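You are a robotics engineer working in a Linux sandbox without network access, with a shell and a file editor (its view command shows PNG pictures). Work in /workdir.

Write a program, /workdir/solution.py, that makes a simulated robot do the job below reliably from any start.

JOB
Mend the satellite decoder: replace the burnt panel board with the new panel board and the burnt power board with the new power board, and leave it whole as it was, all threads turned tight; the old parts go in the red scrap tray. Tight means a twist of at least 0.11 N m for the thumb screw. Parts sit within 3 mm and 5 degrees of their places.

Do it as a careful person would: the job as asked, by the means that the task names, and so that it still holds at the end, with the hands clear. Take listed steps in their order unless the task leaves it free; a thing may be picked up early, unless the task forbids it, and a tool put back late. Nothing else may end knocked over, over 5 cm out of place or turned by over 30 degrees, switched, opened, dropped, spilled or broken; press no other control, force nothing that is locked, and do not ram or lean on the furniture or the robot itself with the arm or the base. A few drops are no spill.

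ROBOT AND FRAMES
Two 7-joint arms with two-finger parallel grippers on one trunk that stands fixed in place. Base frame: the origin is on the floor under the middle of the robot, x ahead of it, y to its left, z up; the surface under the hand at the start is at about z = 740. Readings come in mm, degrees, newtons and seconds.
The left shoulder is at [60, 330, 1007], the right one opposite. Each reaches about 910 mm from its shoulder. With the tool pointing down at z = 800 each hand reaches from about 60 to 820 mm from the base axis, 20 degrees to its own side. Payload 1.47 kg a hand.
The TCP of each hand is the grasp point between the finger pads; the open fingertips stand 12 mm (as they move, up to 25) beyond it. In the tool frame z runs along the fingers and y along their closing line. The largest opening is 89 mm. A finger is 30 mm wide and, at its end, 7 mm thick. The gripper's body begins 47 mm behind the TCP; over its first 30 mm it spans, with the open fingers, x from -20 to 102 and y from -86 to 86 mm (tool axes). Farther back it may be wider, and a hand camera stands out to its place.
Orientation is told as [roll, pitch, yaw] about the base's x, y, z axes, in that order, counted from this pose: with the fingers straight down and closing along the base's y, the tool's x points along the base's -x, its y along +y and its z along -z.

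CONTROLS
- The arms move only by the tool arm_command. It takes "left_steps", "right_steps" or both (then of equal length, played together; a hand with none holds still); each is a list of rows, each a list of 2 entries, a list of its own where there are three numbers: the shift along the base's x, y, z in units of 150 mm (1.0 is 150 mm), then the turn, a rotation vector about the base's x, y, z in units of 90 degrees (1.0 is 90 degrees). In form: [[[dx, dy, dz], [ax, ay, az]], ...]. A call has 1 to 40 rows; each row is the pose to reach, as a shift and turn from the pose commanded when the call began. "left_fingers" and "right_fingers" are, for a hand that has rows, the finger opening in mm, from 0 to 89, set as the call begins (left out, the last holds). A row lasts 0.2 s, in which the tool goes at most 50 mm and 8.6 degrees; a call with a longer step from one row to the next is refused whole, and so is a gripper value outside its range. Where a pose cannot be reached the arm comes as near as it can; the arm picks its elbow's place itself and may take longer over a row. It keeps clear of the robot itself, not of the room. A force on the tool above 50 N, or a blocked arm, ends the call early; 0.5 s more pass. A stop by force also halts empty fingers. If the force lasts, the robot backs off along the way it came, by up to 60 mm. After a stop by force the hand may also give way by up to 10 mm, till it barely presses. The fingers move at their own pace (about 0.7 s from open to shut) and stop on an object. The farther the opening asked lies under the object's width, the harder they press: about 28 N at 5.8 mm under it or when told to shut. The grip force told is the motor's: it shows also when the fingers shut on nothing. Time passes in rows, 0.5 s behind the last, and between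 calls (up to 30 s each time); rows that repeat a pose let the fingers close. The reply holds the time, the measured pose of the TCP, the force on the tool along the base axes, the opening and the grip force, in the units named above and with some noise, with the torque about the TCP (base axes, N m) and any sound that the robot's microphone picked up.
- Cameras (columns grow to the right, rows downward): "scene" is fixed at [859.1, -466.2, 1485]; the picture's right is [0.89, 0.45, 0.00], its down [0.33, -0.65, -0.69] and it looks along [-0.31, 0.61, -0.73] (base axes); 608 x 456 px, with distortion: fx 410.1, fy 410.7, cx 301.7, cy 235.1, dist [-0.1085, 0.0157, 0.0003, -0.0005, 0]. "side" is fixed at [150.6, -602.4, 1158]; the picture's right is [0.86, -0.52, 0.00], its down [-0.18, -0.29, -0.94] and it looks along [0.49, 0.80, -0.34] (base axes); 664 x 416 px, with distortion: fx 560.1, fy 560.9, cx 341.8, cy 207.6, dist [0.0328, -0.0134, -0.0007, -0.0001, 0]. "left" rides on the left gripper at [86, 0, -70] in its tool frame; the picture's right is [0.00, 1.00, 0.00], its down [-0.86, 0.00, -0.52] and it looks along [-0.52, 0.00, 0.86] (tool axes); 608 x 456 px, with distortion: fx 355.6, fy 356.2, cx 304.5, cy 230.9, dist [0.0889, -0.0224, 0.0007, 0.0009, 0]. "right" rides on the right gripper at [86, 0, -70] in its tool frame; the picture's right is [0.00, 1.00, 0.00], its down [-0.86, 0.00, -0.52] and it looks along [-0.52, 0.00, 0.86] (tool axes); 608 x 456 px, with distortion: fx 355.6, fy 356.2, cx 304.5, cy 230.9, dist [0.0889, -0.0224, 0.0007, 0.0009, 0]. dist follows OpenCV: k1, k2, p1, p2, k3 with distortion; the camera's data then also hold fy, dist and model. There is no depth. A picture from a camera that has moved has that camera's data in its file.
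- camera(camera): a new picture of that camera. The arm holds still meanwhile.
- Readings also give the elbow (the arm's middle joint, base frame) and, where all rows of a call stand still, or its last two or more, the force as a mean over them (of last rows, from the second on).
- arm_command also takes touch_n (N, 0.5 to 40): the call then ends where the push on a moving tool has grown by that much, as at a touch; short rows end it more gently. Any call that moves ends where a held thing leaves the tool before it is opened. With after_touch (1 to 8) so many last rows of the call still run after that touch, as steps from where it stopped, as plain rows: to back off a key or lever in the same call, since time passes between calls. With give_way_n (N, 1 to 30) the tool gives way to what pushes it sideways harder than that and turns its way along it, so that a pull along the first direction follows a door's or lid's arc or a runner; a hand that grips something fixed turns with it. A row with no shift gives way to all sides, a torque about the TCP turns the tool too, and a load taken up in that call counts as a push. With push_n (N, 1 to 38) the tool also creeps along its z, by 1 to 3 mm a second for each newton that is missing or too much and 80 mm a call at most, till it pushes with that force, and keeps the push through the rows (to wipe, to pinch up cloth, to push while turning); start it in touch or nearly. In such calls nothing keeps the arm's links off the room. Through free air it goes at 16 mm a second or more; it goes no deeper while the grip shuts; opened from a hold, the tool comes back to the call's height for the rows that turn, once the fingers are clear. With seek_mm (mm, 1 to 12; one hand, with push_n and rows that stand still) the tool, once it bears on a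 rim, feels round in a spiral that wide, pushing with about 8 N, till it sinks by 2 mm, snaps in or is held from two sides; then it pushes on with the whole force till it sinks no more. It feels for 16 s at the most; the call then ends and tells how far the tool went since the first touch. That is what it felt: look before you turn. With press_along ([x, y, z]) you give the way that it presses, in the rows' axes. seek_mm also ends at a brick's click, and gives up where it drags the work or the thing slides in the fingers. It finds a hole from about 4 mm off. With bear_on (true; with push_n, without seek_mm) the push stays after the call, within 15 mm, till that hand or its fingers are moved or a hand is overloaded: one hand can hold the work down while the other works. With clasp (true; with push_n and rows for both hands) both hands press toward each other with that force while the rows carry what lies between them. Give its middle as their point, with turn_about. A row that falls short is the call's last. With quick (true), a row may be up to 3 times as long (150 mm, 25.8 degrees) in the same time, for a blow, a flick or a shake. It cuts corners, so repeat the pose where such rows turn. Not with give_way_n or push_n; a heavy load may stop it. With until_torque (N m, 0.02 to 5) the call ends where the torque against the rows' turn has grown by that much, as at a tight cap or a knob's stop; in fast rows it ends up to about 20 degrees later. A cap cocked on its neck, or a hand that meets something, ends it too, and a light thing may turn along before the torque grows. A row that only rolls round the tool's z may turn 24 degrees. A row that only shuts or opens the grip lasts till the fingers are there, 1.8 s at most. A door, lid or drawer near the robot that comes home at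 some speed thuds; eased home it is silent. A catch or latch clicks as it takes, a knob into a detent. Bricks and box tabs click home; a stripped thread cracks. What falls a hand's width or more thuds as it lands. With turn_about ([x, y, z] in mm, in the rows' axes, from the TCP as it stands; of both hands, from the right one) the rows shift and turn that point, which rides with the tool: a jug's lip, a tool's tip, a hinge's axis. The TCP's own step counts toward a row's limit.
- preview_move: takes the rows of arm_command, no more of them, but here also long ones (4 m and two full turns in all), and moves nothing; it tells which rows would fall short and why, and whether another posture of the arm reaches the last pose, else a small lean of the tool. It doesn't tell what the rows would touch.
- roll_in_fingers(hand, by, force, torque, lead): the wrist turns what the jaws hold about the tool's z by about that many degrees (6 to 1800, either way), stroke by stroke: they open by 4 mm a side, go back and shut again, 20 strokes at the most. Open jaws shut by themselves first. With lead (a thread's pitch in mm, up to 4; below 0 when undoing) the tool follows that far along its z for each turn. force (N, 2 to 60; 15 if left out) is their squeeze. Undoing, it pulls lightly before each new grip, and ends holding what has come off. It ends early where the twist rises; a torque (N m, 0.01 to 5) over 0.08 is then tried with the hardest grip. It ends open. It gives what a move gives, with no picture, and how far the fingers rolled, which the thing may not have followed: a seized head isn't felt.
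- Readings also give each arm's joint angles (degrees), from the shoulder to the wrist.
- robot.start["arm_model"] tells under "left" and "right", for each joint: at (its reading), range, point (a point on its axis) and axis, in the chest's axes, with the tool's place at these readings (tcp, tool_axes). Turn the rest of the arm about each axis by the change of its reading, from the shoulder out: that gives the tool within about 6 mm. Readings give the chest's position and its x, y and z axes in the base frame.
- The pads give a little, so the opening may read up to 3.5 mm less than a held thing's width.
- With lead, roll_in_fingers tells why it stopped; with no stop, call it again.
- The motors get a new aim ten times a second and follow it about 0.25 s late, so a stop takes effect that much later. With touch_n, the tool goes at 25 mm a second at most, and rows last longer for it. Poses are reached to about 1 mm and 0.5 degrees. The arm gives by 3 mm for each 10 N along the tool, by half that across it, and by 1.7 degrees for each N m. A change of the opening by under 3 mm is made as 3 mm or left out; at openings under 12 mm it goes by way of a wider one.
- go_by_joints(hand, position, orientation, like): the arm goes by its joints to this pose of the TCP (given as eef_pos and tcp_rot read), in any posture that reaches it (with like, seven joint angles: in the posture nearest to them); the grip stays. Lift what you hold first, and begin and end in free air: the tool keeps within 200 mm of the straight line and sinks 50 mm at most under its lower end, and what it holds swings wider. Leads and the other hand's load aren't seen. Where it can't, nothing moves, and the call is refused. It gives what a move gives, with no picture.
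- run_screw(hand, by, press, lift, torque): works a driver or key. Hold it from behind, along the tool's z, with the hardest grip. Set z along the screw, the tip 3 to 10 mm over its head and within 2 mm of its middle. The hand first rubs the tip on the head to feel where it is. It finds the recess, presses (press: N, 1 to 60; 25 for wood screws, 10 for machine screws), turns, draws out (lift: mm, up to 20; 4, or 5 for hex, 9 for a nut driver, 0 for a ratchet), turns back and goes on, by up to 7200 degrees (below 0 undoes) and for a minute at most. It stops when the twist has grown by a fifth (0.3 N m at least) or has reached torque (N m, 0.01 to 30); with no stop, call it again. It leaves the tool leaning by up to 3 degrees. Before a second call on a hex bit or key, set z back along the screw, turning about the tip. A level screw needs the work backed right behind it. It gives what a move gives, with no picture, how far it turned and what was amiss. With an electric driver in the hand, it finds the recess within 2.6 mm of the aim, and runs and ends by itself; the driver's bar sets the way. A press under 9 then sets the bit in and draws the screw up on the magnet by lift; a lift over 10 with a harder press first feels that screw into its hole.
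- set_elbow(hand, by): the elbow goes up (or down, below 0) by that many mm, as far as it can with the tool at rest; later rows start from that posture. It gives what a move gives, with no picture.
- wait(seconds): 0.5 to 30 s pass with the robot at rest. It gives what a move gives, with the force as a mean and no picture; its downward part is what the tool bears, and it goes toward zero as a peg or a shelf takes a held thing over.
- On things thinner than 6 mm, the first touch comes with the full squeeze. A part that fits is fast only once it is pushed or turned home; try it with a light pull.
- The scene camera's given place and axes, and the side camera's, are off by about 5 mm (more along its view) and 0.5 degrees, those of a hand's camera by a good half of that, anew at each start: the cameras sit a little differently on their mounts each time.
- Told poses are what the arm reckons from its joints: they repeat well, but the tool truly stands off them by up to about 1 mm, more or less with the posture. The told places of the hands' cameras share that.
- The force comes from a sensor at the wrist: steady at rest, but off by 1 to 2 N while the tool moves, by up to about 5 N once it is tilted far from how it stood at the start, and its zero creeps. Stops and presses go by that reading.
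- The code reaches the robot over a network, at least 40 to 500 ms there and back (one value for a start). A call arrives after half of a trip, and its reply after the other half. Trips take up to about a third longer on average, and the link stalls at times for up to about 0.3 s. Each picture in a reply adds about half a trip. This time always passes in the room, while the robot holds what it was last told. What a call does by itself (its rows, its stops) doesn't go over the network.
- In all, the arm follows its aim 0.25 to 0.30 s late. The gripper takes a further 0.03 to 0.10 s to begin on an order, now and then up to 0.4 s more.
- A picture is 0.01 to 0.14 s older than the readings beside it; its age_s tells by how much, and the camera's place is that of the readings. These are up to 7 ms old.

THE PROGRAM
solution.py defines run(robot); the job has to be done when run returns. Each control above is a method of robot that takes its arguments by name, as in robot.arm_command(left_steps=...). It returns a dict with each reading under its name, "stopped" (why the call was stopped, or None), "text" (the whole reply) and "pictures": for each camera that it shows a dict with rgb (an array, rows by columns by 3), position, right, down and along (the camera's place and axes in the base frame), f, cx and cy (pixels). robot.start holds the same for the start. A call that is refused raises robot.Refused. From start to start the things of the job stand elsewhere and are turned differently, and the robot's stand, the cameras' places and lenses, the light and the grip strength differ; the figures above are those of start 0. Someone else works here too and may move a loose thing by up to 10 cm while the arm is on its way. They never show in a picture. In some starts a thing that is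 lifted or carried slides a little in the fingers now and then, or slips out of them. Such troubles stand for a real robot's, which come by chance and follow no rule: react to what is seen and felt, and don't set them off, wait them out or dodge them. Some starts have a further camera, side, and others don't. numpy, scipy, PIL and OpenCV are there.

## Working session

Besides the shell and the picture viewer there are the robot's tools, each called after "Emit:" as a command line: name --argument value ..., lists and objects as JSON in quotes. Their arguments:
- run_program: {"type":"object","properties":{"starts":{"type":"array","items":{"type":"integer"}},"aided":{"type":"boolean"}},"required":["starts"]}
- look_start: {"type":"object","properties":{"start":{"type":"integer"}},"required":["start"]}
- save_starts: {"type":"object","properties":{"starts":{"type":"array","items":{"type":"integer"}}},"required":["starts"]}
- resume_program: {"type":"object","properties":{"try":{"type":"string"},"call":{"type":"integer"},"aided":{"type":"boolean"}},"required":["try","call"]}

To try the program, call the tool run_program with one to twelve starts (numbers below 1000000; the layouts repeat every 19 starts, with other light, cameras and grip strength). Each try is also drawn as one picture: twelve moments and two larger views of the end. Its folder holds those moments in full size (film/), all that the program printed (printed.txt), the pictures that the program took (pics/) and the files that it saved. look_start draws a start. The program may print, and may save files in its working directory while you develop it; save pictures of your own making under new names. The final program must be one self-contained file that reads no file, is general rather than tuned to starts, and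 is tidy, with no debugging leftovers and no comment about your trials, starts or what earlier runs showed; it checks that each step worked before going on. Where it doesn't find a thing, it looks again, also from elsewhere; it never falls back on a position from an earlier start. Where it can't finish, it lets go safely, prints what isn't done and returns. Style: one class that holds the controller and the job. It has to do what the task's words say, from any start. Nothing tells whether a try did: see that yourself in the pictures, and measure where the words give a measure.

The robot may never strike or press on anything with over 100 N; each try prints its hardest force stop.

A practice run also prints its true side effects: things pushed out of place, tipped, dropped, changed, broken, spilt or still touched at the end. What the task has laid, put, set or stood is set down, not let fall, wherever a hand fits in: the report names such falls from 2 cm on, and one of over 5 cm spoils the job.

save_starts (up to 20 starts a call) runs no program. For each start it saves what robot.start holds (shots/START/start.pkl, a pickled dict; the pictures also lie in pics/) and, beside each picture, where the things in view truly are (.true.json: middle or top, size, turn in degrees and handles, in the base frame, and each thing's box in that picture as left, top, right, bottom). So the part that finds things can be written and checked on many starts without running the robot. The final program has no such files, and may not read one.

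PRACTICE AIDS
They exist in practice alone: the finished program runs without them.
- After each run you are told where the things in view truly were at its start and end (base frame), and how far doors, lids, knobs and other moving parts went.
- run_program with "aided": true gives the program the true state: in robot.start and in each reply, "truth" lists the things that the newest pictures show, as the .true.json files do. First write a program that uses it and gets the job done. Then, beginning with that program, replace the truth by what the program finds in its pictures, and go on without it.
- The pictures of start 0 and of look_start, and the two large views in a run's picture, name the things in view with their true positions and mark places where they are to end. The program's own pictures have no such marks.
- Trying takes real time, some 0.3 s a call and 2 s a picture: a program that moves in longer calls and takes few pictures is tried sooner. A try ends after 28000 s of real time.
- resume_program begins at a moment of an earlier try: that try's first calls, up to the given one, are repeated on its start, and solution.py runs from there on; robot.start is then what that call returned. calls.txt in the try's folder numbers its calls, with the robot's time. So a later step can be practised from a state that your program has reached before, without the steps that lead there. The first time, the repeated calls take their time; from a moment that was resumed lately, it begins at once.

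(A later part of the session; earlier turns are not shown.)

```bash
cd /workdir && cat src/d_job.py | head -520
```

```text
# ---------------------------------------------------------------- the job

HOVER = TABLE + 150  # an empty hand moves freely above this height
CLEAR = 26  # a carried thing passes over small things at this height above the table
BENCH = on_table(450, -20, -90)  # where both hands can work on the decoder
BEHIND = 175  # how far the cover is drawn back to come free of the decoder
# Places of the cover's front edge: aside, back and turned. The cover is hardly wider than the decoder, so
# one of its sides goes on first and is laid against the decoder before the other one follows.
SLIDE_ON = ([(-4, 160, 5)],
            [(-4, 141, 5), (1.5, 141, 5), (2.2, 133, 2), (2.5, 122, 0)],
            [(0, 120, 0), (0, 3, 0)])
STROKE, PITCH = 320, 0.7
TIGHT, FIRM = 0.13, 0.2  # N m: the twist that has to be felt, and the most that a last turn may give
SEEN = 0.65  # the share of a thing's edges that has to show


def sliding(aside, back, yaw):
    """The cover's pose in the decoder's frame on its way on or off: just clear of the rear wall and the table."""
    up, tilt = np.interp(back, (34, 75, 122), (11, 7.5, 4.2)), np.interp(back, (34, 75), (0, 4))
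    return shift(aside, back - 70, up) @ turn(z=yaw) @ turn(x=-tilt) @ shift(y=70)


class Mender:
    """Drives the two arms and does the job. A step that goes wrong raises RuntimeError and is tried again."""

    def __init__(self, robot):
        self.robot, self.reading = robot, robot.start
        self.arms = {hand: arm_of(robot.start, hand) for hand in HANDS}
        self.gains, self.mounts, self.held = {}, {}, {}
        self.case, self.cover = vented("decoder", DECODER), vented("cover", COVER)
        self.plug, self.tray = link_plug(), part("scrap tray", TRAY, level=True)
        self.old_panel = panel_board("burnt panel board", "brown", (0, -115), (190, -115))
        self.new_panel = panel_board("new panel board", "green", (-170, -115), (0, -115))
        self.old_power = power_board("burnt power board", "brown", (175, 18))
        self.new_power = power_board("new power board", "yellow", (-185, 18))
        self.parts = [self.case, self.cover, self.plug, self.tray,
                      self.old_panel, self.new_panel, self.old_power, self.new_power]
        for item in (self.cover, self.plug, self.old_panel, self.old_power):
            item.inside = True
        self.home = self.clutter = None
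        self.misses = []  # poses of the tool at which a grip has failed since the last good one
        self.strokes_left = dict.fromkeys(SCREWS, 8)

    # ------------------------------------------------------------ moving

    def tool(self, hand):
        pose = shift(*self.reading[hand + "_eef_pos"])
        pose[:3, :3] = Rotation.from_euler("xyz", self.reading[hand + "_tcp_rot"], degrees=True).as_matrix()
        return pose @ DOWN

    def angles(self, hand):
        return np.array(self.reading[hand + "_joint angles"])

    def opening(self, hand):
        return self.reading[hand + "_grip_width"]

    def load(self, hand):
        return -self.reading[hand + "_wrist_force"][2]

    def command(self, hand, steps, fingers=None, **options):
        """Play steps (a shift and a rotation vector each); returns why the arm stopped early, if it did."""
        options[hand + "_steps"] = (np.array(steps, float) / [[150], [90]]).tolist()
        if fingers is not None:
            options[hand + "_fingers"] = fingers
        self.reading = self.robot.arm_command(**options)
        return self.reading["stopped"]

    def follow(self, hand, poses, fingers=None, **options):
        start = self.tool(hand)
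        steps = [((pose - start)[:3, 3], turn_of(pose @ inverse(start))) for pose in poses]
        return self.command(hand, steps + steps[-1:], fingers, **options)

    def set_fingers(self, hand, opening):
        self.command(hand, np.zeros((1, 2, 3)), opening)

    def move(self, hand, goal, fingers=None, pace=40):
        stopped = self.follow(hand, poses_between(self.tool(hand), goal, pace), fingers)
        require(not stopped, stopped)

    def feel(self, hand, goal, force, pace=4):
        """Move on till the tool is there or touches something; returns how far it stays off."""
        self.follow(hand, poses_between(self.tool(hand), goal, pace), touch_n=force)
        return length((goal - self.tool(hand))[:3, 3])

    def lower(self, hand, goal, force, beyond=5, pace=2.5):
        """Line up over the goal and sink till the tool bears on something; returns its height over the goal."""
        height = (self.tool(hand) - goal)[2, 3]
        heights = np.linspace(height, -beyond, int(np.clip((height + beyond) / pace + 2, 2, 39)))
        self.follow(hand, [shift(z=z) @ goal for z in heights[1:]], touch_n=force)
        return (self.tool(hand) - goal)[2, 3]

    def rise(self, hand, height=HOVER):
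        if self.tool(hand)[2, 3] < height - 5:
            self.move(hand, at_least(height, self.tool(hand)))

    def swing(self, hand, goal):
        """Go by the joints to a pose, or a little short of it if it is just out of reach."""
        inward = unit((self.arms[hand].points[0] - goal[:3, 3]) * (1, 1, 0))
        for _ in range(6):
            angles = posture(self.arms[hand], goal)
            if angles is not None:
                break
            goal = shift(*15 * inward) @ goal
        require(angles is not None, f"the {hand} arm cannot reach its goal")
        orientation = Rotation.from_matrix((goal @ DOWN)[:3, :3]).as_euler("xyz", degrees=True)
        self.reading = self.robot.go_by_joints(hand=hand, position=goal[:3, 3].tolist(),
                                               orientation=orientation.tolist(), like=angles.tolist())
        require(not self.reading["stopped"], self.reading["stopped"])

    def travel(self, hand, goal):
        """Go by the joints, well above the table, to a pose up there; higher up if there is no such way."""
        self.rise(hand)
        try:
            self.swing(hand, goal)
        except self.robot.Refused:
            self.rise(hand, HOVER + 70)
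            self.swing(hand, goal @ shift(z=-70))
            self.move(hand, goal)

    def park(self, hand):
        goal = sight((450, 370 * SIDE[hand], TABLE), 455, 45 * SIDE[hand], -18)
        if not close(self.tool(hand), goal, 10, 5):
            self.travel(hand, goal)

    def strain(self, hand, *poses):
        """How awkward it is for a hand to take these poses one after the other."""
        arm, cost = self.arms[hand], 0.0
        before, ease = self.angles(hand), 120
        for pose in poses:
            angles = posture(arm, pose)
            if angles is None:
                return np.inf
            camera = apply(pose, (102, 0, -47))
            cost += max(25 - leeway(arm, angles), 0) + (twist(arm, before, angles) / ease) ** 2
            cost += 0.3 * max(length((camera - BENCH[:3, 3])[:2] / (1, 2)) - 220, 0) + max(TABLE + 60 - camera[2], 0)
            before, ease = angles, 50
        return cost

    # ------------------------------------------------------------ looking

    def view(self, hand):
        picture = self.robot.camera(camera=hand)["pictures"][hand]
        if hand not in self.gains:
            self.gains[hand] = white_balance(picture["rgb"])
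        return view_of(picture, self.gains[hand], self.mounts.get(hand, np.eye(4)), self.opening(hand))

    def look(self, hand, point, distance, yaws=range(0, 360, 30), leans=(0, 20)):
        """Turn a hand's camera on a point; returns whether the arm can do that."""
        goals = [sight(point, distance, yaw, lean) for yaw, lean in product(yaws, leans)]
        costs = [self.strain(hand, goal) + 30 * length(goal[:2, 2]) for goal in goals]
        if min(costs) == np.inf:
            return False
        self.travel(hand, goals[np.argmin(costs)])
        if hand not in self.held and self.opening(hand) < 80:
            self.set_fingers(hand, 89)
        return True

    def survey(self, ahead=450):
        """Pictures of the whole table; notes where it is not bare."""
        views = []
        for hand in HANDS:
            self.park(OTHER[hand])
            self.look(hand, (ahead, 110 * SIDE[hand], TABLE), 455, [10 * SIDE[hand]], [-21])
            views.append(self.view(hand))
            self.park(hand)
            views.append(self.view(hand))
        self.clutter = np.max([plan([view], "table", 0) for view in views], 0) <= 0
        return views

    def where(self, item):
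        return self.case.pose @ item.seat if item.inside else item.pose

    def others(self, item):
        """The other things that are known to lie about."""
        return [other for other in self.parts
                if other is not item and other.pose is not None and not other.inside and other.grip is None]

    def candidates(self, views, item):
        alike = [area(other.shape, other.pose) for other in self.others(item)
                 if other.shape.paint[0] == item.shape.paint[0]]
        return candidates(views, item, np.any(alike, 0))

    def scenery(self, item, pose):
        """Models of the other things that are near an item at this pose."""
        near = area(item.shape, pose, 110)
        return [model(other.shape, other.pose) for other in self.others(item)
                if (near & area(other.shape, other.pose)).any()]

    def hints(self, item):
        """Where to look for a thing: where it was last, then wherever the table shows its like."""
        if item.pose is not None:
            yield floating(item, item.pose, 0)
        for ahead in (450, 380):
            yield from self.candidates(self.survey(ahead), item)[:3]

    def at_decoder(self, item, pose):
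        return (area(item.shape, pose, 15) & area(self.case.shape, self.case.pose)).any()

    def in_place(self, item):
        off = inverse(self.case.pose @ item.seat) @ item.pose
        if item is self.cover:
            off[0, 3] /= 4  # its sides leave it no play, but hide the decoder's own
        return close(off, np.eye(4), 3.2, 4)

    def inspect(self, hand, item, pose):
        """Look closely for a thing near this pose, from all round if it may not lie flat; is it there?"""
        for _ in range(3):
            aim, distance = middle_of(item, pose), 330 if item.shape.high.max() > 90 else 235
            fallen = "board" in item.name and (item.in_hand is not None or item.paint == "brown")
            plain = item.level or not (fallen or self.at_decoder(item, pose))
            sides = [range(0, 360, 30)] if plain else [(yaw - 15, yaw + 15) for yaw in (0, 120, 240)]
            views = [self.view(hand) for yaws in sides if self.look(hand, aim, distance, yaws)]
            if not views:
                break
            poses = [pose] if plain else [pose, self.case.pose @ item.seat]
            if fallen and len(views) > 1:
                thing = recognise_fallen(views, item, poses, self.scenery(item, pose))
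            else:
                thing = recognise(views, item, poses + self.candidates(views[:1], item)[:4], self.scenery(item, pose))
            if thing.score < SEEN:
                break
            pose = thing.pose
            if length(middle_of(item, pose) - aim) < 50:
                item.pose, item.view = pose, views[-1]
                return True
        return False

    def find(self, hand, item):
        """Make sure that a thing's pose is known from a close look."""
        item = self.case if item.inside else item
        if item.view is None:
            require(any(self.inspect(hand, item, pose) for pose in self.hints(item)),
                    f"the {item.name} is nowhere to be seen")
            if item is not self.case and self.in_place(item):
                self.set_inside(item, item is not self.plug)

    def confirm(self, hand, item):
        """Check from where the hand is that a thing still lies where it was found, and refine its pose."""
        item = self.case if item.inside else item
        view, thing, scenery = self.view(hand), model(item.shape, item.pose, LOOSE), self.scenery(item, item.pose)
        if not item.level:
            fit([view, item.view], [thing, *scenery], REACHES[2:])
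        thing.slack = NUDGED
        fit([view], [thing, *scenery])
        require(thing.score > (0.5 if item.paint == "brown" else SEEN), f"the {item.name} is not where it was")
        item.pose = thing.pose

    def calibrate(self, hand):
        """Find how a hand's camera sits on its mount, by looking at the decoder from all round."""
        if hand in self.mounts:
            return
        self.park(OTHER[hand])
        self.find(hand, self.case)
        views, point, arm = [], middle_of(self.case, self.case.pose), self.arms[hand]
        for yaw in (30, 120, 240, 330):
            self.look(hand, point, 300, [bearing_of(arm, point) + SIDE[hand] * yaw + off for off in (-20, 0, 20)])
            views.append(self.view(hand))
            views[-1].slack = SAME_ARM
            self.clutter &= plan(views[-1:], "table", 0) <= 0
        thing = model(self.case.shape, floating(self.case, on_table(*self.case.pose[:2, 3], yaw_of(self.case.pose)), 0), FLAT)
        mount = fit(views, [thing], REACHES, MOUNTED)
        require(thing.score > 0.75, "the decoder did not stay in place while it was measured")
        self.mounts[hand], self.case.pose = mount, thing.pose

    def measure(self, hand, item, thing):
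        """Measure a part against the decoder in the pictures of both hands."""
        views = [self.view(hand), self.view(OTHER[hand])]
        views[1].slack = OTHER_ARM
        case, scenery = model(self.case.shape, self.case.pose, KNOWN), self.scenery(self.case, self.case.pose)
        if item is self.cover:
            case, scenery = model(shape(*SHELL), self.case.pose, BRUSHED), []
            fit(views[:1], [thing, model(case.shape, case.pose)], REACHES[2:])
            thing.pose, thing.slack = by_its_slots(views[0], thing.pose), MEASURED
        fit(views, [thing, case, model(gripper(self.opening(hand)), self.tool(hand)), *scenery], REACHES[2:])
        require(case.score > SEEN, "the decoder is not where it was")
        require(thing.score > SEEN, f"the {item.name} is not where it should be")
        self.case.pose, item.pose = case.pose, thing.pose

    def measure_held(self, hand):
        item, tool = self.held[hand], self.tool(hand)
        self.measure(hand, item, model(item.shape, tool @ item.in_hand, PINCHED, tool))
        item.in_hand = inverse(tool) @ item.pose

    # ------------------------------------------------------------ handling

    def set_inside(self, item, inside):
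        item.pose, item.inside = self.case.pose @ item.seat, inside
        hidden = [box for other in self.parts if other.inside for box in repainted(other.shape, "any", other.seat[:3, 3])]
        self.case.shape = DECODER if self.cover.inside else shape(*BASE.boxes, *hidden)
        self.case.paint = "grey" if self.cover.inside else "mixed"

    def has_hold(self, hand):
        return abs(self.opening(hand) - self.held[hand].grip.width) < 1.5 + self.held[hand].grip.width / 20

    def check_hold(self, hand):
        item = self.held[hand]
        item.pose = self.tool(hand) @ item.in_hand
        require(self.has_hold(hand), f"the {hand} hand has no proper hold of the {item.name}")

    def take_hold(self, hand, item, grip):
        self.set_fingers(hand, grip.shut)
        x, _, z = (inverse(self.tool(hand)) @ self.where(item) @ grip.pose)[:3, 3]
        self.held[hand], item.grip, item.in_hand = item, grip, shift(x, 0, z) @ inverse(grip.pose)
        self.check_hold(hand)

    def let_go(self, hand):
        item = self.held.pop(hand)
        item.pose = self.tool(hand) @ item.in_hand
        self.set_fingers(hand, item.grip.opening)
        item.grip = item.view = None
        self.rise(hand)

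    def obstacles(self, item):
        return [*self.scenery(item, item.pose), model(STUDS, self.case.pose)]

    def easiest_grip(self, hand, item, goals):
        """The cost and the grip with which a hand best takes a thing to one of these poses."""
        pose, best = self.where(item), (np.inf, None)
        grips = grips_at(item, pose)
        costs = np.array([grip.cost for grip in grips], float)
        if item.view and not item.inside:
            things, covered = self.obstacles(item), (plan([item.view], "table", 4) < 0) & ~area(item.shape, pose, 5)
            for number, grip in enumerate(grips):
                body, tool = gripper(grip.opening), pose @ grip.pose
                costs[number] += covered[area(shape(*gripper(grip.opening + 10).boxes[1::4]), tool)].sum()
                costs[number] += 800 * blocked(body, tool, things)
                costs[number] += 25 * max(TABLE - 2.5 - apply(tool, body.corners)[..., 2].min(), 0)
                costs[number] += 120 * sum(length((tool - miss)[:3, 3]) < 12 for miss in self.misses)
        for cost, grip in sorted(zip(costs, grips), key=lambda choice: choice[0]):
            if cost < best[0]:
                cost += min(self.strain(hand, pose @ grip.pose, goal @ grip.pose) for goal in goals)
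                best = min(best, (cost, grip), key=lambda choice: choice[0])
        return best

    def pick(self, hand, item, goals):
        grip = self.easiest_grip(hand, item, goals)[1]
        require(grip, f"the {hand} hand cannot grip the {item.name} as it lies")
        goal = self.where(item) @ grip.pose
        self.travel(hand, goal @ shift(z=min((HOVER - goal[2, 3]) / goal[2, 2], -100)))
        self.confirm(hand, item)
        goal = self.where(item) @ grip.pose
        self.misses.append(goal)
        self.move(hand, goal @ shift(z=-45), grip.opening, pace=20)
        if self.feel(hand, goal, 4) > 3:
            if not item.inside and item.shape.paint[0] != PAINT["grey"] and self.at_decoder(item, item.pose):
                self.draw_out(hand, item, goal)
            raise RuntimeError(f"something is in the way of the fingers at the {item.name}")
        self.take_hold(hand, item, grip)
        self.misses.clear()

    def draw_out(self, hand, item, tool):
        """Drag a thing under the tips of the shut fingers to where they can get round it, unless they can here."""
        things, top = self.obstacles(item), middle_of(item, item.pose) + (0, 0, 5)
        press = shift(*top + (0, 0, 24)) @ turn(z=yaw_of(tool @ DOWN)) @ DOWN

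        def hindrance(way):
            pose = way @ item.pose
            return (min(blocked(gripper(grip.opening), pose @ grip.pose, things) for grip in grips_at(item, pose))
                    + blocked(item.shape, pose, things) / 2 + blocked(gripper(0), way @ press, things) / 2
                    + length(way[:3, 3]) / 100)

        way = min((shift(*15 * self.case.pose[:2, :2] @ step) for step in product((0, -1, 1), repeat=2)), key=hindrance)
        if way[:3, 3].any():
            self.move(hand, tool @ shift(z=-50))
            self.move(hand, shift(z=45) @ press, 0, pace=8)
            self.lower(hand, press, 3)
            self.follow(hand, poses_between(self.tool(hand), way @ self.tool(hand), 2), push_n=4)

    def take_out(self, hand):
        """Draw the held part out of the decoder."""
        item = self.held[hand]
        self.move(hand, shift(z=12) @ self.tool(hand), pace=3)
        self.check_hold(hand)
        self.set_inside(item, False)

    def skimming(self, item, pose, margin):
        """The pose at the height at which a carried thing just clears what lies about there."""
        near = area(item.shape, pose, margin)
        tops = [corners_of(other, other.pose)[:, 2].max() - TABLE + 9 for other in self.others(item)
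                if (near & area(other.shape, other.pose)).any()]
        return floating(item, pose, max([CLEAR, *tops]))

    def carry(self, hand, pose):
        """Bring what a hand holds over this pose, no higher than it has to go."""
        item, arm, start = self.held[hand], self.arms[hand], self.tool(hand)
        pace = max(length((pose - item.pose)[:3, 3]) / 20, 8)
        path = [self.skimming(item, step @ item.in_hand, pace + 10) @ inverse(item.in_hand)
                for step in (start, *poses_between(start, pose @ inverse(item.in_hand), pace))]
        path[0] = at_least(start[2, 3], path[0])
        path = [at_least(max(other[2, 3] - 25 * abs(n - m) for m, other in enumerate(path)), step)
                for n, step in enumerate(path)]
        angles = posture(arm, path[-1])
        require(angles is not None, f"the {hand} arm cannot bring the {item.name} to its goal")
        if path[0][2, 3] > start[2, 3] + 1:
            self.move(hand, path[0], pace=15)
        if abs(twist(arm, self.angles(hand), angles)) < 155:
            self.follow(hand, path[1:])
            self.check_hold(hand)
        if not close(self.tool(hand), path[-1], 8, 3):
            self.travel(hand, at_least(HOVER + 20, path[-1]))
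            self.move(hand, path[-1])
        self.check_hold(hand)

    def carry_along(self, hand):
        """Take the held part along its route into the decoder or out of it."""
        for place in self.held[hand].route:
            self.carry(hand, self.case.pose @ shift(*place))

    def set_down(self, hand, pose, leeway=5):
        item = self.held[hand]
        goal = pose @ inverse(item.in_hand)
        if self.tool(hand)[2, 3] > goal[2, 3] + 45:
            self.move(hand, shift(z=35) @ goal)
        height = self.lower(hand, goal, max(self.load(hand), 0) + 2.5, beyond=8, pace=4)
        self.check_hold(hand)
        require(height < leeway, f"the {item.name} has come down on something")
        self.let_go(hand)

    def slide_cover(self, hand, places):
        """Move the held cover along the decoder; if the table is bare, too low for a fall to throw its screws out."""
        behind = floating(self.cover, self.case.pose @ shift(y=BEHIND), 0)
        lowest = 0 if close(behind, self.cover_spot(), 10, 3) else self.skimming(self.cover, behind, 8)[2, 3]
        edge = inverse(self.case.pose) @ self.tool(hand) @ self.cover.in_hand @ shift(y=-70)
        places, path = [(edge[0, 3], edge[1, 3] + 70, yaw_of(edge)), *places], []
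        for start, goal in zip(places, places[1:]):
            path += [start, start, *np.linspace(start, goal, int(abs(goal[1] - start[1]) / 12) + 2)]
        self.follow(hand, [at_least(lowest, self.case.pose @ sliding(*place)) @ inverse(self.cover.in_hand)
                           for place in path])
        self.check_hold(hand)

    def carry_cover(self, hand, pose):
        """Slide the held cover off the decoder, as far as it is still on it, and bring it over a pose."""
        place = inverse(self.case.pose) @ self.cover.pose
        if close(place, sliding(0, np.clip(place[1, 3], 0, BEHIND), 0), 18, 8) and abs(place[2, 0]) < 0.05:
            self.slide_cover(hand, [(0, BEHIND, 0)])
        if not close(self.cover.pose, pose, 15, 6):
            self.carry(hand, pose)

    def free_spot(self, hand, item, wanted, margin=45, reach=150, room=None):
        """The pose near the wanted one at which a thing, and any room that it needs, has the table to itself."""
        taken = ndimage.binary_opening(self.clutter & ~area(DECODER, self.home, 15) & ~area(DECODER, self.case.pose, 15))
        for other in self.others(item):
            taken |= area(other.shape, other.pose)
        away = length(CELLS - wanted[:2, 3], axis=2)
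        under, around, beside = (mean_under(taken, body, axes_of(wanted), outer=rim)
                                 for body, rim in ((item.shape, 3), (item.shape, margin), (room or item.shape, 10)))
        stretch = np.maximum(length(CELLS - self.arms[hand].points[0, :2], axis=2) - 700, 0)
        cost = away + 1e5 * under + 4000 * around + 130 * (beside > 0.001) + 5 * stretch
        cell = np.unravel_index(np.where(away < reach, cost, np.inf).argmin(), away.shape)
        return floating(item, wanted if away[cell] < CELL else shift(*CELLS[cell] - wanted[:2, 3]) @ wanted, 0)

    def lay_aside(self, hand):
        """Put the held thing down on a free part of the table, so that it can be taken up afresh."""
        item, tool = self.held[hand], self.tool(hand)
        near = tool[:2, 3] if item is self.case else (400, 260 * SIDE[hand])
        goals = [shift(*near, TABLE + 70) @ turn(z=yaw_of(tool @ DOWN) + yaw) @ item.grip.lean @ DOWN
                 for yaw in ([0] if item is self.case else range(0, 360, 30))]
        spot = self.free_spot(hand, item, min(goals, key=lambda goal: self.strain(hand, goal)) @ item.in_hand)
        self.carry(hand, spot)
        self.set_down(hand, spot, leeway=np.inf)

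    def snap_in(self, hand):
        """Push the held plug home; returns whether it is fast, by its snap or else by a light pull."""
        self.lower(hand, self.tool(hand), 26, beyond=22, pace=1)
        snapped, home = "snap" in self.reading["text"], self.tool(hand)
        if not snapped:
            self.move(hand, shift(z=6) @ home, pace=2)
        return (snapped or self.load(hand) > 2) and self.lower(hand, home, max(self.load(hand), 0) + 4) < 3

    def line_up(self, hand):
        """Bring the held part over its place in the decoder, and the other hand's camera to where it sees that."""
        item, watcher = self.held[hand], OTHER[hand]
        if item is self.cover:
            self.carry_cover(hand, self.case.pose @ shift(y=BEHIND))
            self.look(watcher, apply(self.case.pose, (-100, 60, 30)), 350, [-70, -80], [22])
            for places in SLIDE_ON:
                self.measure_held(hand)
                self.slide_cover(hand, places)
        else:
            self.carry_along(hand)
            self.carry(hand, self.case.pose @ item.seat)
            self.look(watcher, apply(self.case.pose @ item.seat, (0, 0, 20)), 350,
                      [180 + SIDE[watcher] * yaw for yaw in (45, 60)], [33])
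            self.measure_held(hand)

    def seat(self, hand):
        """Put the held part into its place in the decoder, while the other hand watches."""
        item = self.held[hand]
        self.line_up(hand)
        for aside in ((0, 0), (0, 0), (0.8, 0.8), (-0.8, 0.8), (0.8, -0.8), (-0.8, -0.8)):
            self.move(hand, self.case.pose @ shift(z=item.entry + 7) @ item.seat @ inverse(item.in_hand), pace=15)
            self.measure_held(hand)
            height = self.lower(hand, self.case.pose @ shift(*aside) @ item.seat @ inverse(item.in_hand), 3.5)
            self.check_hold(hand)
            if (height < item.entry + 2 and self.snap_in(hand)) if item is self.plug else height < 2.7:
                break
            self.move(hand, shift(z=item.entry + 12 - height) @ self.tool(hand), pace=8)
        else:
            raise RuntimeError(f"the {item.name} does not go in")
        self.let_go(hand)
        self.measure(hand, item, model(item.shape, self.case.pose @ item.seat, SETTLED))
        require(self.in_place(item), f"the {item.name} does not sit right")
        self.set_inside(item, True)

    def hand_over(self, giver, poses):
        """Pass a board that is held by its edges to the other hand, which takes it by its top."""
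        item, taker = self.held[giver], OTHER[giver]
        edges = item.grip
        top = min(item.grips[:2], key=lambda grip: grip.pose[:3, 0] @ edges.pose[:3, 0])
        self.carry(giver, min(poses, key=lambda pose: self.strain(giver, pose @ edges.pose) + self.strain(
            taker, pose @ top.pose, self.case.pose @ item.seat @ top.pose)))
        self.set_fingers(taker, 24)
        self.travel(taker, item.pose @ top.pose @ shift(z=-90))
        views = [self.view(taker), self.view(giver)]
        views[1].slack = OTHER_ARM
        thing = model(item.shape, item.pose, np.add(PINCHED, 1), self.tool(giver))
        fit(views, [thing, *[model(gripper(self.opening(hand)), self.tool(hand)) for hand in HANDS]], REACHES[2:])
        require(thing.score > SEEN, f"the {item.name} has shifted in the fingers")
```

```bash
cd /workdir && sed -n 520,770p src/d_job.py; cat src/c_arm.py
```

```text
        require(thing.score > SEEN, f"the {item.name} has shifted in the fingers")
        item.pose = thing.pose
        self.move(taker, item.pose @ top.pose @ shift(z=-20), pace=20)
        require(self.feel(taker, item.pose @ top.pose, 5) < 3, f"the fingers have run into the {item.name}")
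        self.set_fingers(taker, top.shut)
        require(abs(self.opening(taker) - top.width) < 1.6, f"the {taker} hand has missed the {item.name}'s edge")
        self.held[taker], item.grip, item.in_hand = self.held.pop(giver), top, inverse(top.pose)
        self.set_fingers(giver, edges.opening)
        self.move(giver, self.tool(giver) @ shift(z=-80))
        self.park(giver)
        self.check_hold(taker)

    # ------------------------------------------------------------ the thumb screws

    def reach_screw(self, hand, screw, way):
        """Put the open fingers round a screw's head, with the wrist wound up for a stroke."""
        self.park(OTHER[hand])
        self.find(hand, self.case)
        grip = (*screw, SCREW_TOP + 14)
        wound = turn(z=bearing_of(self.arms[hand], apply(self.case.pose, grip)) + 180 - way * STROKE / 2) @ DOWN
        self.travel(hand, shift(*apply(self.case.pose, grip) + (0, 0, 130)) @ wound)
        self.confirm(hand, self.case)
        goal = shift(*apply(self.case.pose, grip)) @ wound
        self.move(hand, shift(z=24) @ goal, 28, pace=30)
        require(self.feel(hand, goal, 4) < 3, "something is in the way of the fingers at the screw")

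    def stroke(self, hand, way, fingers, **options):
        """Set the fingers, then turn along the thread: 1 undoes, -1 does up."""
        shares = way * np.clip(np.arange(-3, 15) / 14, 0, 1)
        stopped = self.command(hand, [((0, 0, k * PITCH * STROKE / 360), (0, 0, k * STROKE)) for k in shares],
                               fingers, **options)
        require(options or not stopped, stopped)
        require(fingers or abs(self.opening(hand) - 16) < 3, "the screw's head is not between the fingers")
        return stopped

    def unscrew(self, hand, screw):
        """Undo a screw and leave it standing in the cover's hole."""
        self.reach_screw(hand, screw, 1)
        if not self.strokes_left[screw]:  # one that has dropped back into its thread needs a turn inward first
            self.stroke(hand, 1, 28)
            self.stroke(hand, -1, 0)
            self.strokes_left[screw] = 2
        while self.strokes_left[screw]:
            self.stroke(hand, 1, 0)
            self.strokes_left[screw] -= 1
            if self.strokes_left[screw]:
                self.stroke(hand, -1, 28)
        self.set_fingers(hand, 28)

    def roll(self, hand, by, torque):
        """Do up a screw with the hardest grip; returns whether the twist has risen to this torque."""
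        self.reading = self.robot.roll_in_fingers(hand=hand, by=by, torque=torque, lead=PITCH)
        return "rose to the torque" in self.reading["text"]

    def tighten(self, screw, hand="right"):
        self.reach_screw(hand, screw, -1)
        for _ in range(9):
            if self.stroke(hand, -1, 0, until_torque=0.08):
                break
            self.stroke(hand, 1, 28)
        require(any(self.roll(hand, 720, TIGHT) for _ in range(3)), "the screw has not come tight")
        self.roll(hand, 60, FIRM)

    # ------------------------------------------------------------ the steps

    def look_round(self):
        views = self.survey()
        for item in (self.case, self.tray, self.new_panel, self.new_power):
            item.pose = next(iter(self.candidates(views, item)), None)
        require(self.case.pose is not None, "no decoder is to be seen")

    def move_decoder(self, wanted, *leeway):
        hand = min(HANDS, key=lambda hand: self.easiest_grip(hand, self.case, [wanted])[0])
        self.calibrate(hand)
        self.find(hand, self.case)
        if self.home is None:
            self.home = self.case.pose
        goal = self.free_spot(hand, self.case, wanted, *leeway)
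        self.pick(hand, self.case, [goal])
        self.carry(hand, goal)
        self.set_down(hand, goal)
        self.find(hand, self.case)
        require(close(self.case.pose, goal, 8, 5), "the decoder does not stand where it was put")

    def fetch_decoder(self):
        self.move_decoder(BENCH, 45, 150, shape(*DECODER.boxes, *repainted(COVER, "any", (0, BEHIND, 0))))

    def return_decoder(self):
        self.survey()
        self.move_decoder(self.home, 0, 40)

    def cover_spot(self):
        return self.free_spot("right", self.cover, self.case.pose @ shift(y=BEHIND), 5, 400)

    def take_cover_off(self, hand="right"):
        self.park(OTHER[hand])
        self.find(hand, self.cover)
        if self.cover.inside:
            for screw in SCREWS:
                self.unscrew(hand, screw)
        self.pick(hand, self.cover, [self.cover_spot()])
        if self.cover.inside:
            start = self.tool(hand)
            self.move(hand, shift(z=8) @ start, pace=3)
            if self.load(hand) > 3.8:
                self.lower(hand, start, 8)
                raise RuntimeError("a screw still holds the cover")
            self.set_inside(self.cover, False)
        self.carry_cover(hand, self.cover_spot())
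        self.set_down(hand, self.cover_spot())
        self.case.view = None

    def pull_plug(self, hand="right"):
        helper = OTHER[hand]
        self.find(hand, self.case)
        self.find(hand, self.plug)
        spot = self.free_spot(hand, self.plug, on_table(490, -240, -90))
        self.pick(hand, self.plug, [spot])
        if self.plug.inside:
            press = self.case.pose @ shift(-57, 17, 37.6) @ turn(z=90) @ turn(x=-35) @ DOWN @ shift(z=-24)
            press = min((press, press @ turn(z=180)), key=lambda pose: self.strain(helper, pose))
            self.travel(helper, press @ shift(z=-100))
            self.move(helper, shift(z=12) @ press, 0, pace=20)
            require(abs(self.lower(helper, press, 5)) < 6, "the decoder is not under the hand that holds it down")
            self.move(helper, shift(z=-6) @ self.tool(helper), pace=2)
            self.take_out(hand)
            self.move(helper, shift(z=30) @ self.tool(helper) @ shift(z=-80))
            self.park(helper)
        self.carry(hand, spot)
        self.set_down(hand, spot)

    def bare_floor(self, view):
        """The cells of the tray's floor on which nothing lies."""
        return area(TRAY_FLOOR, self.tray.pose) & (plan([view], "red", 4) >= 0)

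    def scrap(self, item, hand="right"):
        self.park(OTHER[hand])
        self.find(hand, self.tray)
        if item is self.old_power and item.inside and len(self.misses) > 1:  # it may have been pushed off its pins
            self.set_inside(item, False)
        self.find(hand, item)
        pose = self.where(item)
        if (np.abs(middle_of(item, inverse(self.tray.pose) @ pose)) < (85, 55, 25)).all():
            return
        bare = self.bare_floor(self.tray.view)
        lying = turn(z=-yaw_of(pose)) @ shift(*-middle_of(item, pose)) @ pose
        places = [floating(item, self.tray.pose @ shift(x, y) @ turn(z=yaw) @ lying, 4)
                  for x, y, yaw in product((-50, -20, 20, 50), (-30, 0, 30), range(0, 360, 90))]
        places = [place for place in places
                  if (np.abs(corners_of(item, inverse(self.tray.pose) @ place))[:, :2] < (88, 58)).all()]
        self.pick(hand, item, places)
        if item.inside:
            self.take_out(hand)
            self.carry_along(hand)
        place = min(places, key=lambda place: self.strain(hand, place @ item.grip.pose)
                    - 400 * bare[area(item.shape, place, 4)].mean())
        self.carry(hand, place)
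        view, around = self.view(hand), area(item.shape, place, 40) & bare
        floor = np.insert(CELLS[around], 2, TABLE + 4, 1)
        hidden = cast(view.eye[:3, 3], floor, [model(item.shape, item.pose)])[1] < 1
        require(np.mean(self.bare_floor(view)[around] | hidden) > 0.7, "the tray is not where it was")
        self.set_down(hand, place, leeway=20)
        self.tray.view = None
        self.find(hand, self.tray)
        require(self.bare_floor(self.tray.view).sum() < bare.sum() - 60, f"the {item.name} is not in the tray")

    def put_in(self, item, hand):
        self.park(OTHER[hand])
        self.find(hand, item)
        if item.inside:
            return
        if not self.at_decoder(item, item.pose):
            if item is self.cover:
                self.case.view = None  # the cover will hide the decoder, so this hand measures it beforehand
            self.find(hand, self.case)
        if item is self.new_panel:
            flat = abs(item.pose[2, 1]) > 0.9 and item.pose[2, 3] < TABLE + 13
            face = 0 if item.pose[2, 1] > 0 else 180
            poses = [floating(item, on_table(420, 170, yaw) @ turn(x=45) @ turn(z=face), 62)
                     for yaw in range(-60, 61, 15)]
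            self.pick(hand, item, poses)
            require(flat and abs(item.grip.pose[0, 3]) > 40, f"the {item.name} has to be laid down and gripped anew")
            self.hand_over(hand, poses)
            self.seat(OTHER[hand])
        else:
            self.pick(hand, item, [self.case.pose @ item.seat, *([item.pose] if item.pose[2, 2] < 0.7 else [])])
            require(item.grip.pose[2, 2] < -0.9, f"the {item.name} has to be stood upright and gripped anew")
            self.seat(hand)

    def clear_hands(self):
        """Put down what the hands hold, draw them back, and take no thing's place for granted any more."""
        for hand in sorted(HANDS, key=lambda hand: hand in self.held):
            item = self.held.get(hand)
            if item is None:
                self.set_fingers(hand, min(self.opening(hand) + 14, 89))
                if self.tool(hand)[2, 3] < HOVER - 5:
                    self.move(hand, self.tool(hand) @ shift(z=-60))
            elif item.inside or not self.has_hold(hand):
                self.let_go(hand)
            elif item is self.cover:
                self.carry_cover(hand, self.cover_spot())
                self.set_down(hand, self.cover_spot(), leeway=np.inf)
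            else:
                self.lay_aside(hand)
            self.park(hand)
        for item in self.parts:
            item.view = None

    def steps(self):
        return [("find the decoder", self.look_round),
                ("bring the decoder within reach of both hands", self.fetch_decoder),
                *[(f"set up the {hand} camera", self.calibrate, hand) for hand in HANDS],
                ("take the cover off", self.take_cover_off),
                ("pull the link plug", self.pull_plug),
                ("put the burnt panel board in the tray", self.scrap, self.old_panel),
                ("fit the new panel board", self.put_in, self.new_panel, "left"),
                ("put the link plug back", self.put_in, self.plug, "right"),
                ("put the burnt power board in the tray", self.scrap, self.old_power),
                ("fit the new power board", self.put_in, self.new_power, "left"),
                ("put the cover back", self.put_in, self.cover, "right"),
                *[(f"tighten thumb screw {number}", self.tighten, screw) for number, screw in enumerate(SCREWS, 1)],
                ("put the decoder back where it stood", self.return_decoder),
                ("draw the hands clear", self.clear_hands)]

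    def attempt(self, name, action, *arguments):
        try:
            action(*arguments)
            return True
        except (RuntimeError, self.robot.Refused) as trouble:
            print(f"Trying to {name}: {trouble}")
            return False

    def mend(self):
        steps = self.steps()
        for done, step in enumerate(steps):
            for _ in range(12):
                if self.attempt(*step):
                    break
                self.attempt("draw the hands clear", self.clear_hands)
            else:
                print("Not done:", "; ".join(name for name, *_ in steps[done:]))
                return
        print("The decoder is mended.")


def run(robot):
    Mender(robot).mend()


# ---------------------------------------------------------------- the arms

def arm_of(start, hand):
    told = start["arm_model"][hand]
    chest, tool = shift(*start["chest position"]), shift(*told["tcp"])
    chest[:3, :3] = Rotation.from_matrix(np.transpose(start["chest axes"])).as_matrix()
    tool[:3, :3] = Rotation.from_matrix(np.transpose(told["tool_axes"])).as_matrix()
    return SimpleNamespace(points=apply(chest, told["point"]), axes=unit(apply(axes_of(chest), told["axis"])),
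                           angles=np.array(told["at"]), ends=np.array(told["range"]), tool=chest @ tool)


def forward(arm, angles):
    """The tool's pose at these joint angles, and a point and the direction of each joint's axis."""
    pose, points, axes = np.eye(4), [], []
    for point, axis, angle in zip(arm.points, arm.axes, angles - arm.angles):
        points.append(apply(pose, point))
        axes.append(pose[:3, :3] @ axis)
        joint = turn(*axis * angle)
        joint[:3, 3] = point - apply(joint, point)
        pose = pose @ joint
    return pose @ arm.tool, np.array(points), np.array(axes)


def bearing_of(arm, point):
    return np.degrees(np.arctan2(*(point - arm.points[0])[1::-1]))


def posture(arm, goal):
    """Joint angles, elbow up, that reach a pose of the tool; None where there are none."""
    bearing = bearing_of(arm, goal[:3, 3]) * arm.axes[0, 2]
    for swivel in (0, 25, -25):
        angles = np.array([bearing, 10, swivel, 90, 0, 80, 0], float)
        pose, _, axes = forward(arm, angles)
        angles[6] = turn_of(goal @ inverse(pose)) @ axes[6]
        for _ in range(20):
            pose, points, axes = forward(arm, angles)
            miss = np.r_[(goal - pose)[:3, 3] / 300, np.radians(turn_of(goal @ inverse(pose)))]
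            if length(miss) < 1e-3:
                break
            rates = np.c_[np.cross(axes, pose[:3, 3] - points) / 300, axes].T * (1, 1, 0, 1, 1, 1, 1)
            change = np.degrees(np.linalg.solve(rates.T @ rates + 1e-4 * np.eye(7), rates.T @ miss))
            angles = wrap(angles + change * min(1, 25 / np.abs(change).max()))
        else:
            return None
        if leeway(arm, angles) > 3:
            return angles
    return None


def leeway(arm, angles):
    """By how many degrees a posture stays off the joints' ends and off the stretched elbow."""
    return min((angles - arm.ends[:, 0]).min(), (arm.ends[:, 1] - angles).min(), angles[3] - 15)


def twist(arm, a, b):
    """About how far the tool turns about the vertical on its way from one posture to another."""
    return (b - a) @ forward(arm, (a + b) / 2)[2][:, 2]
```

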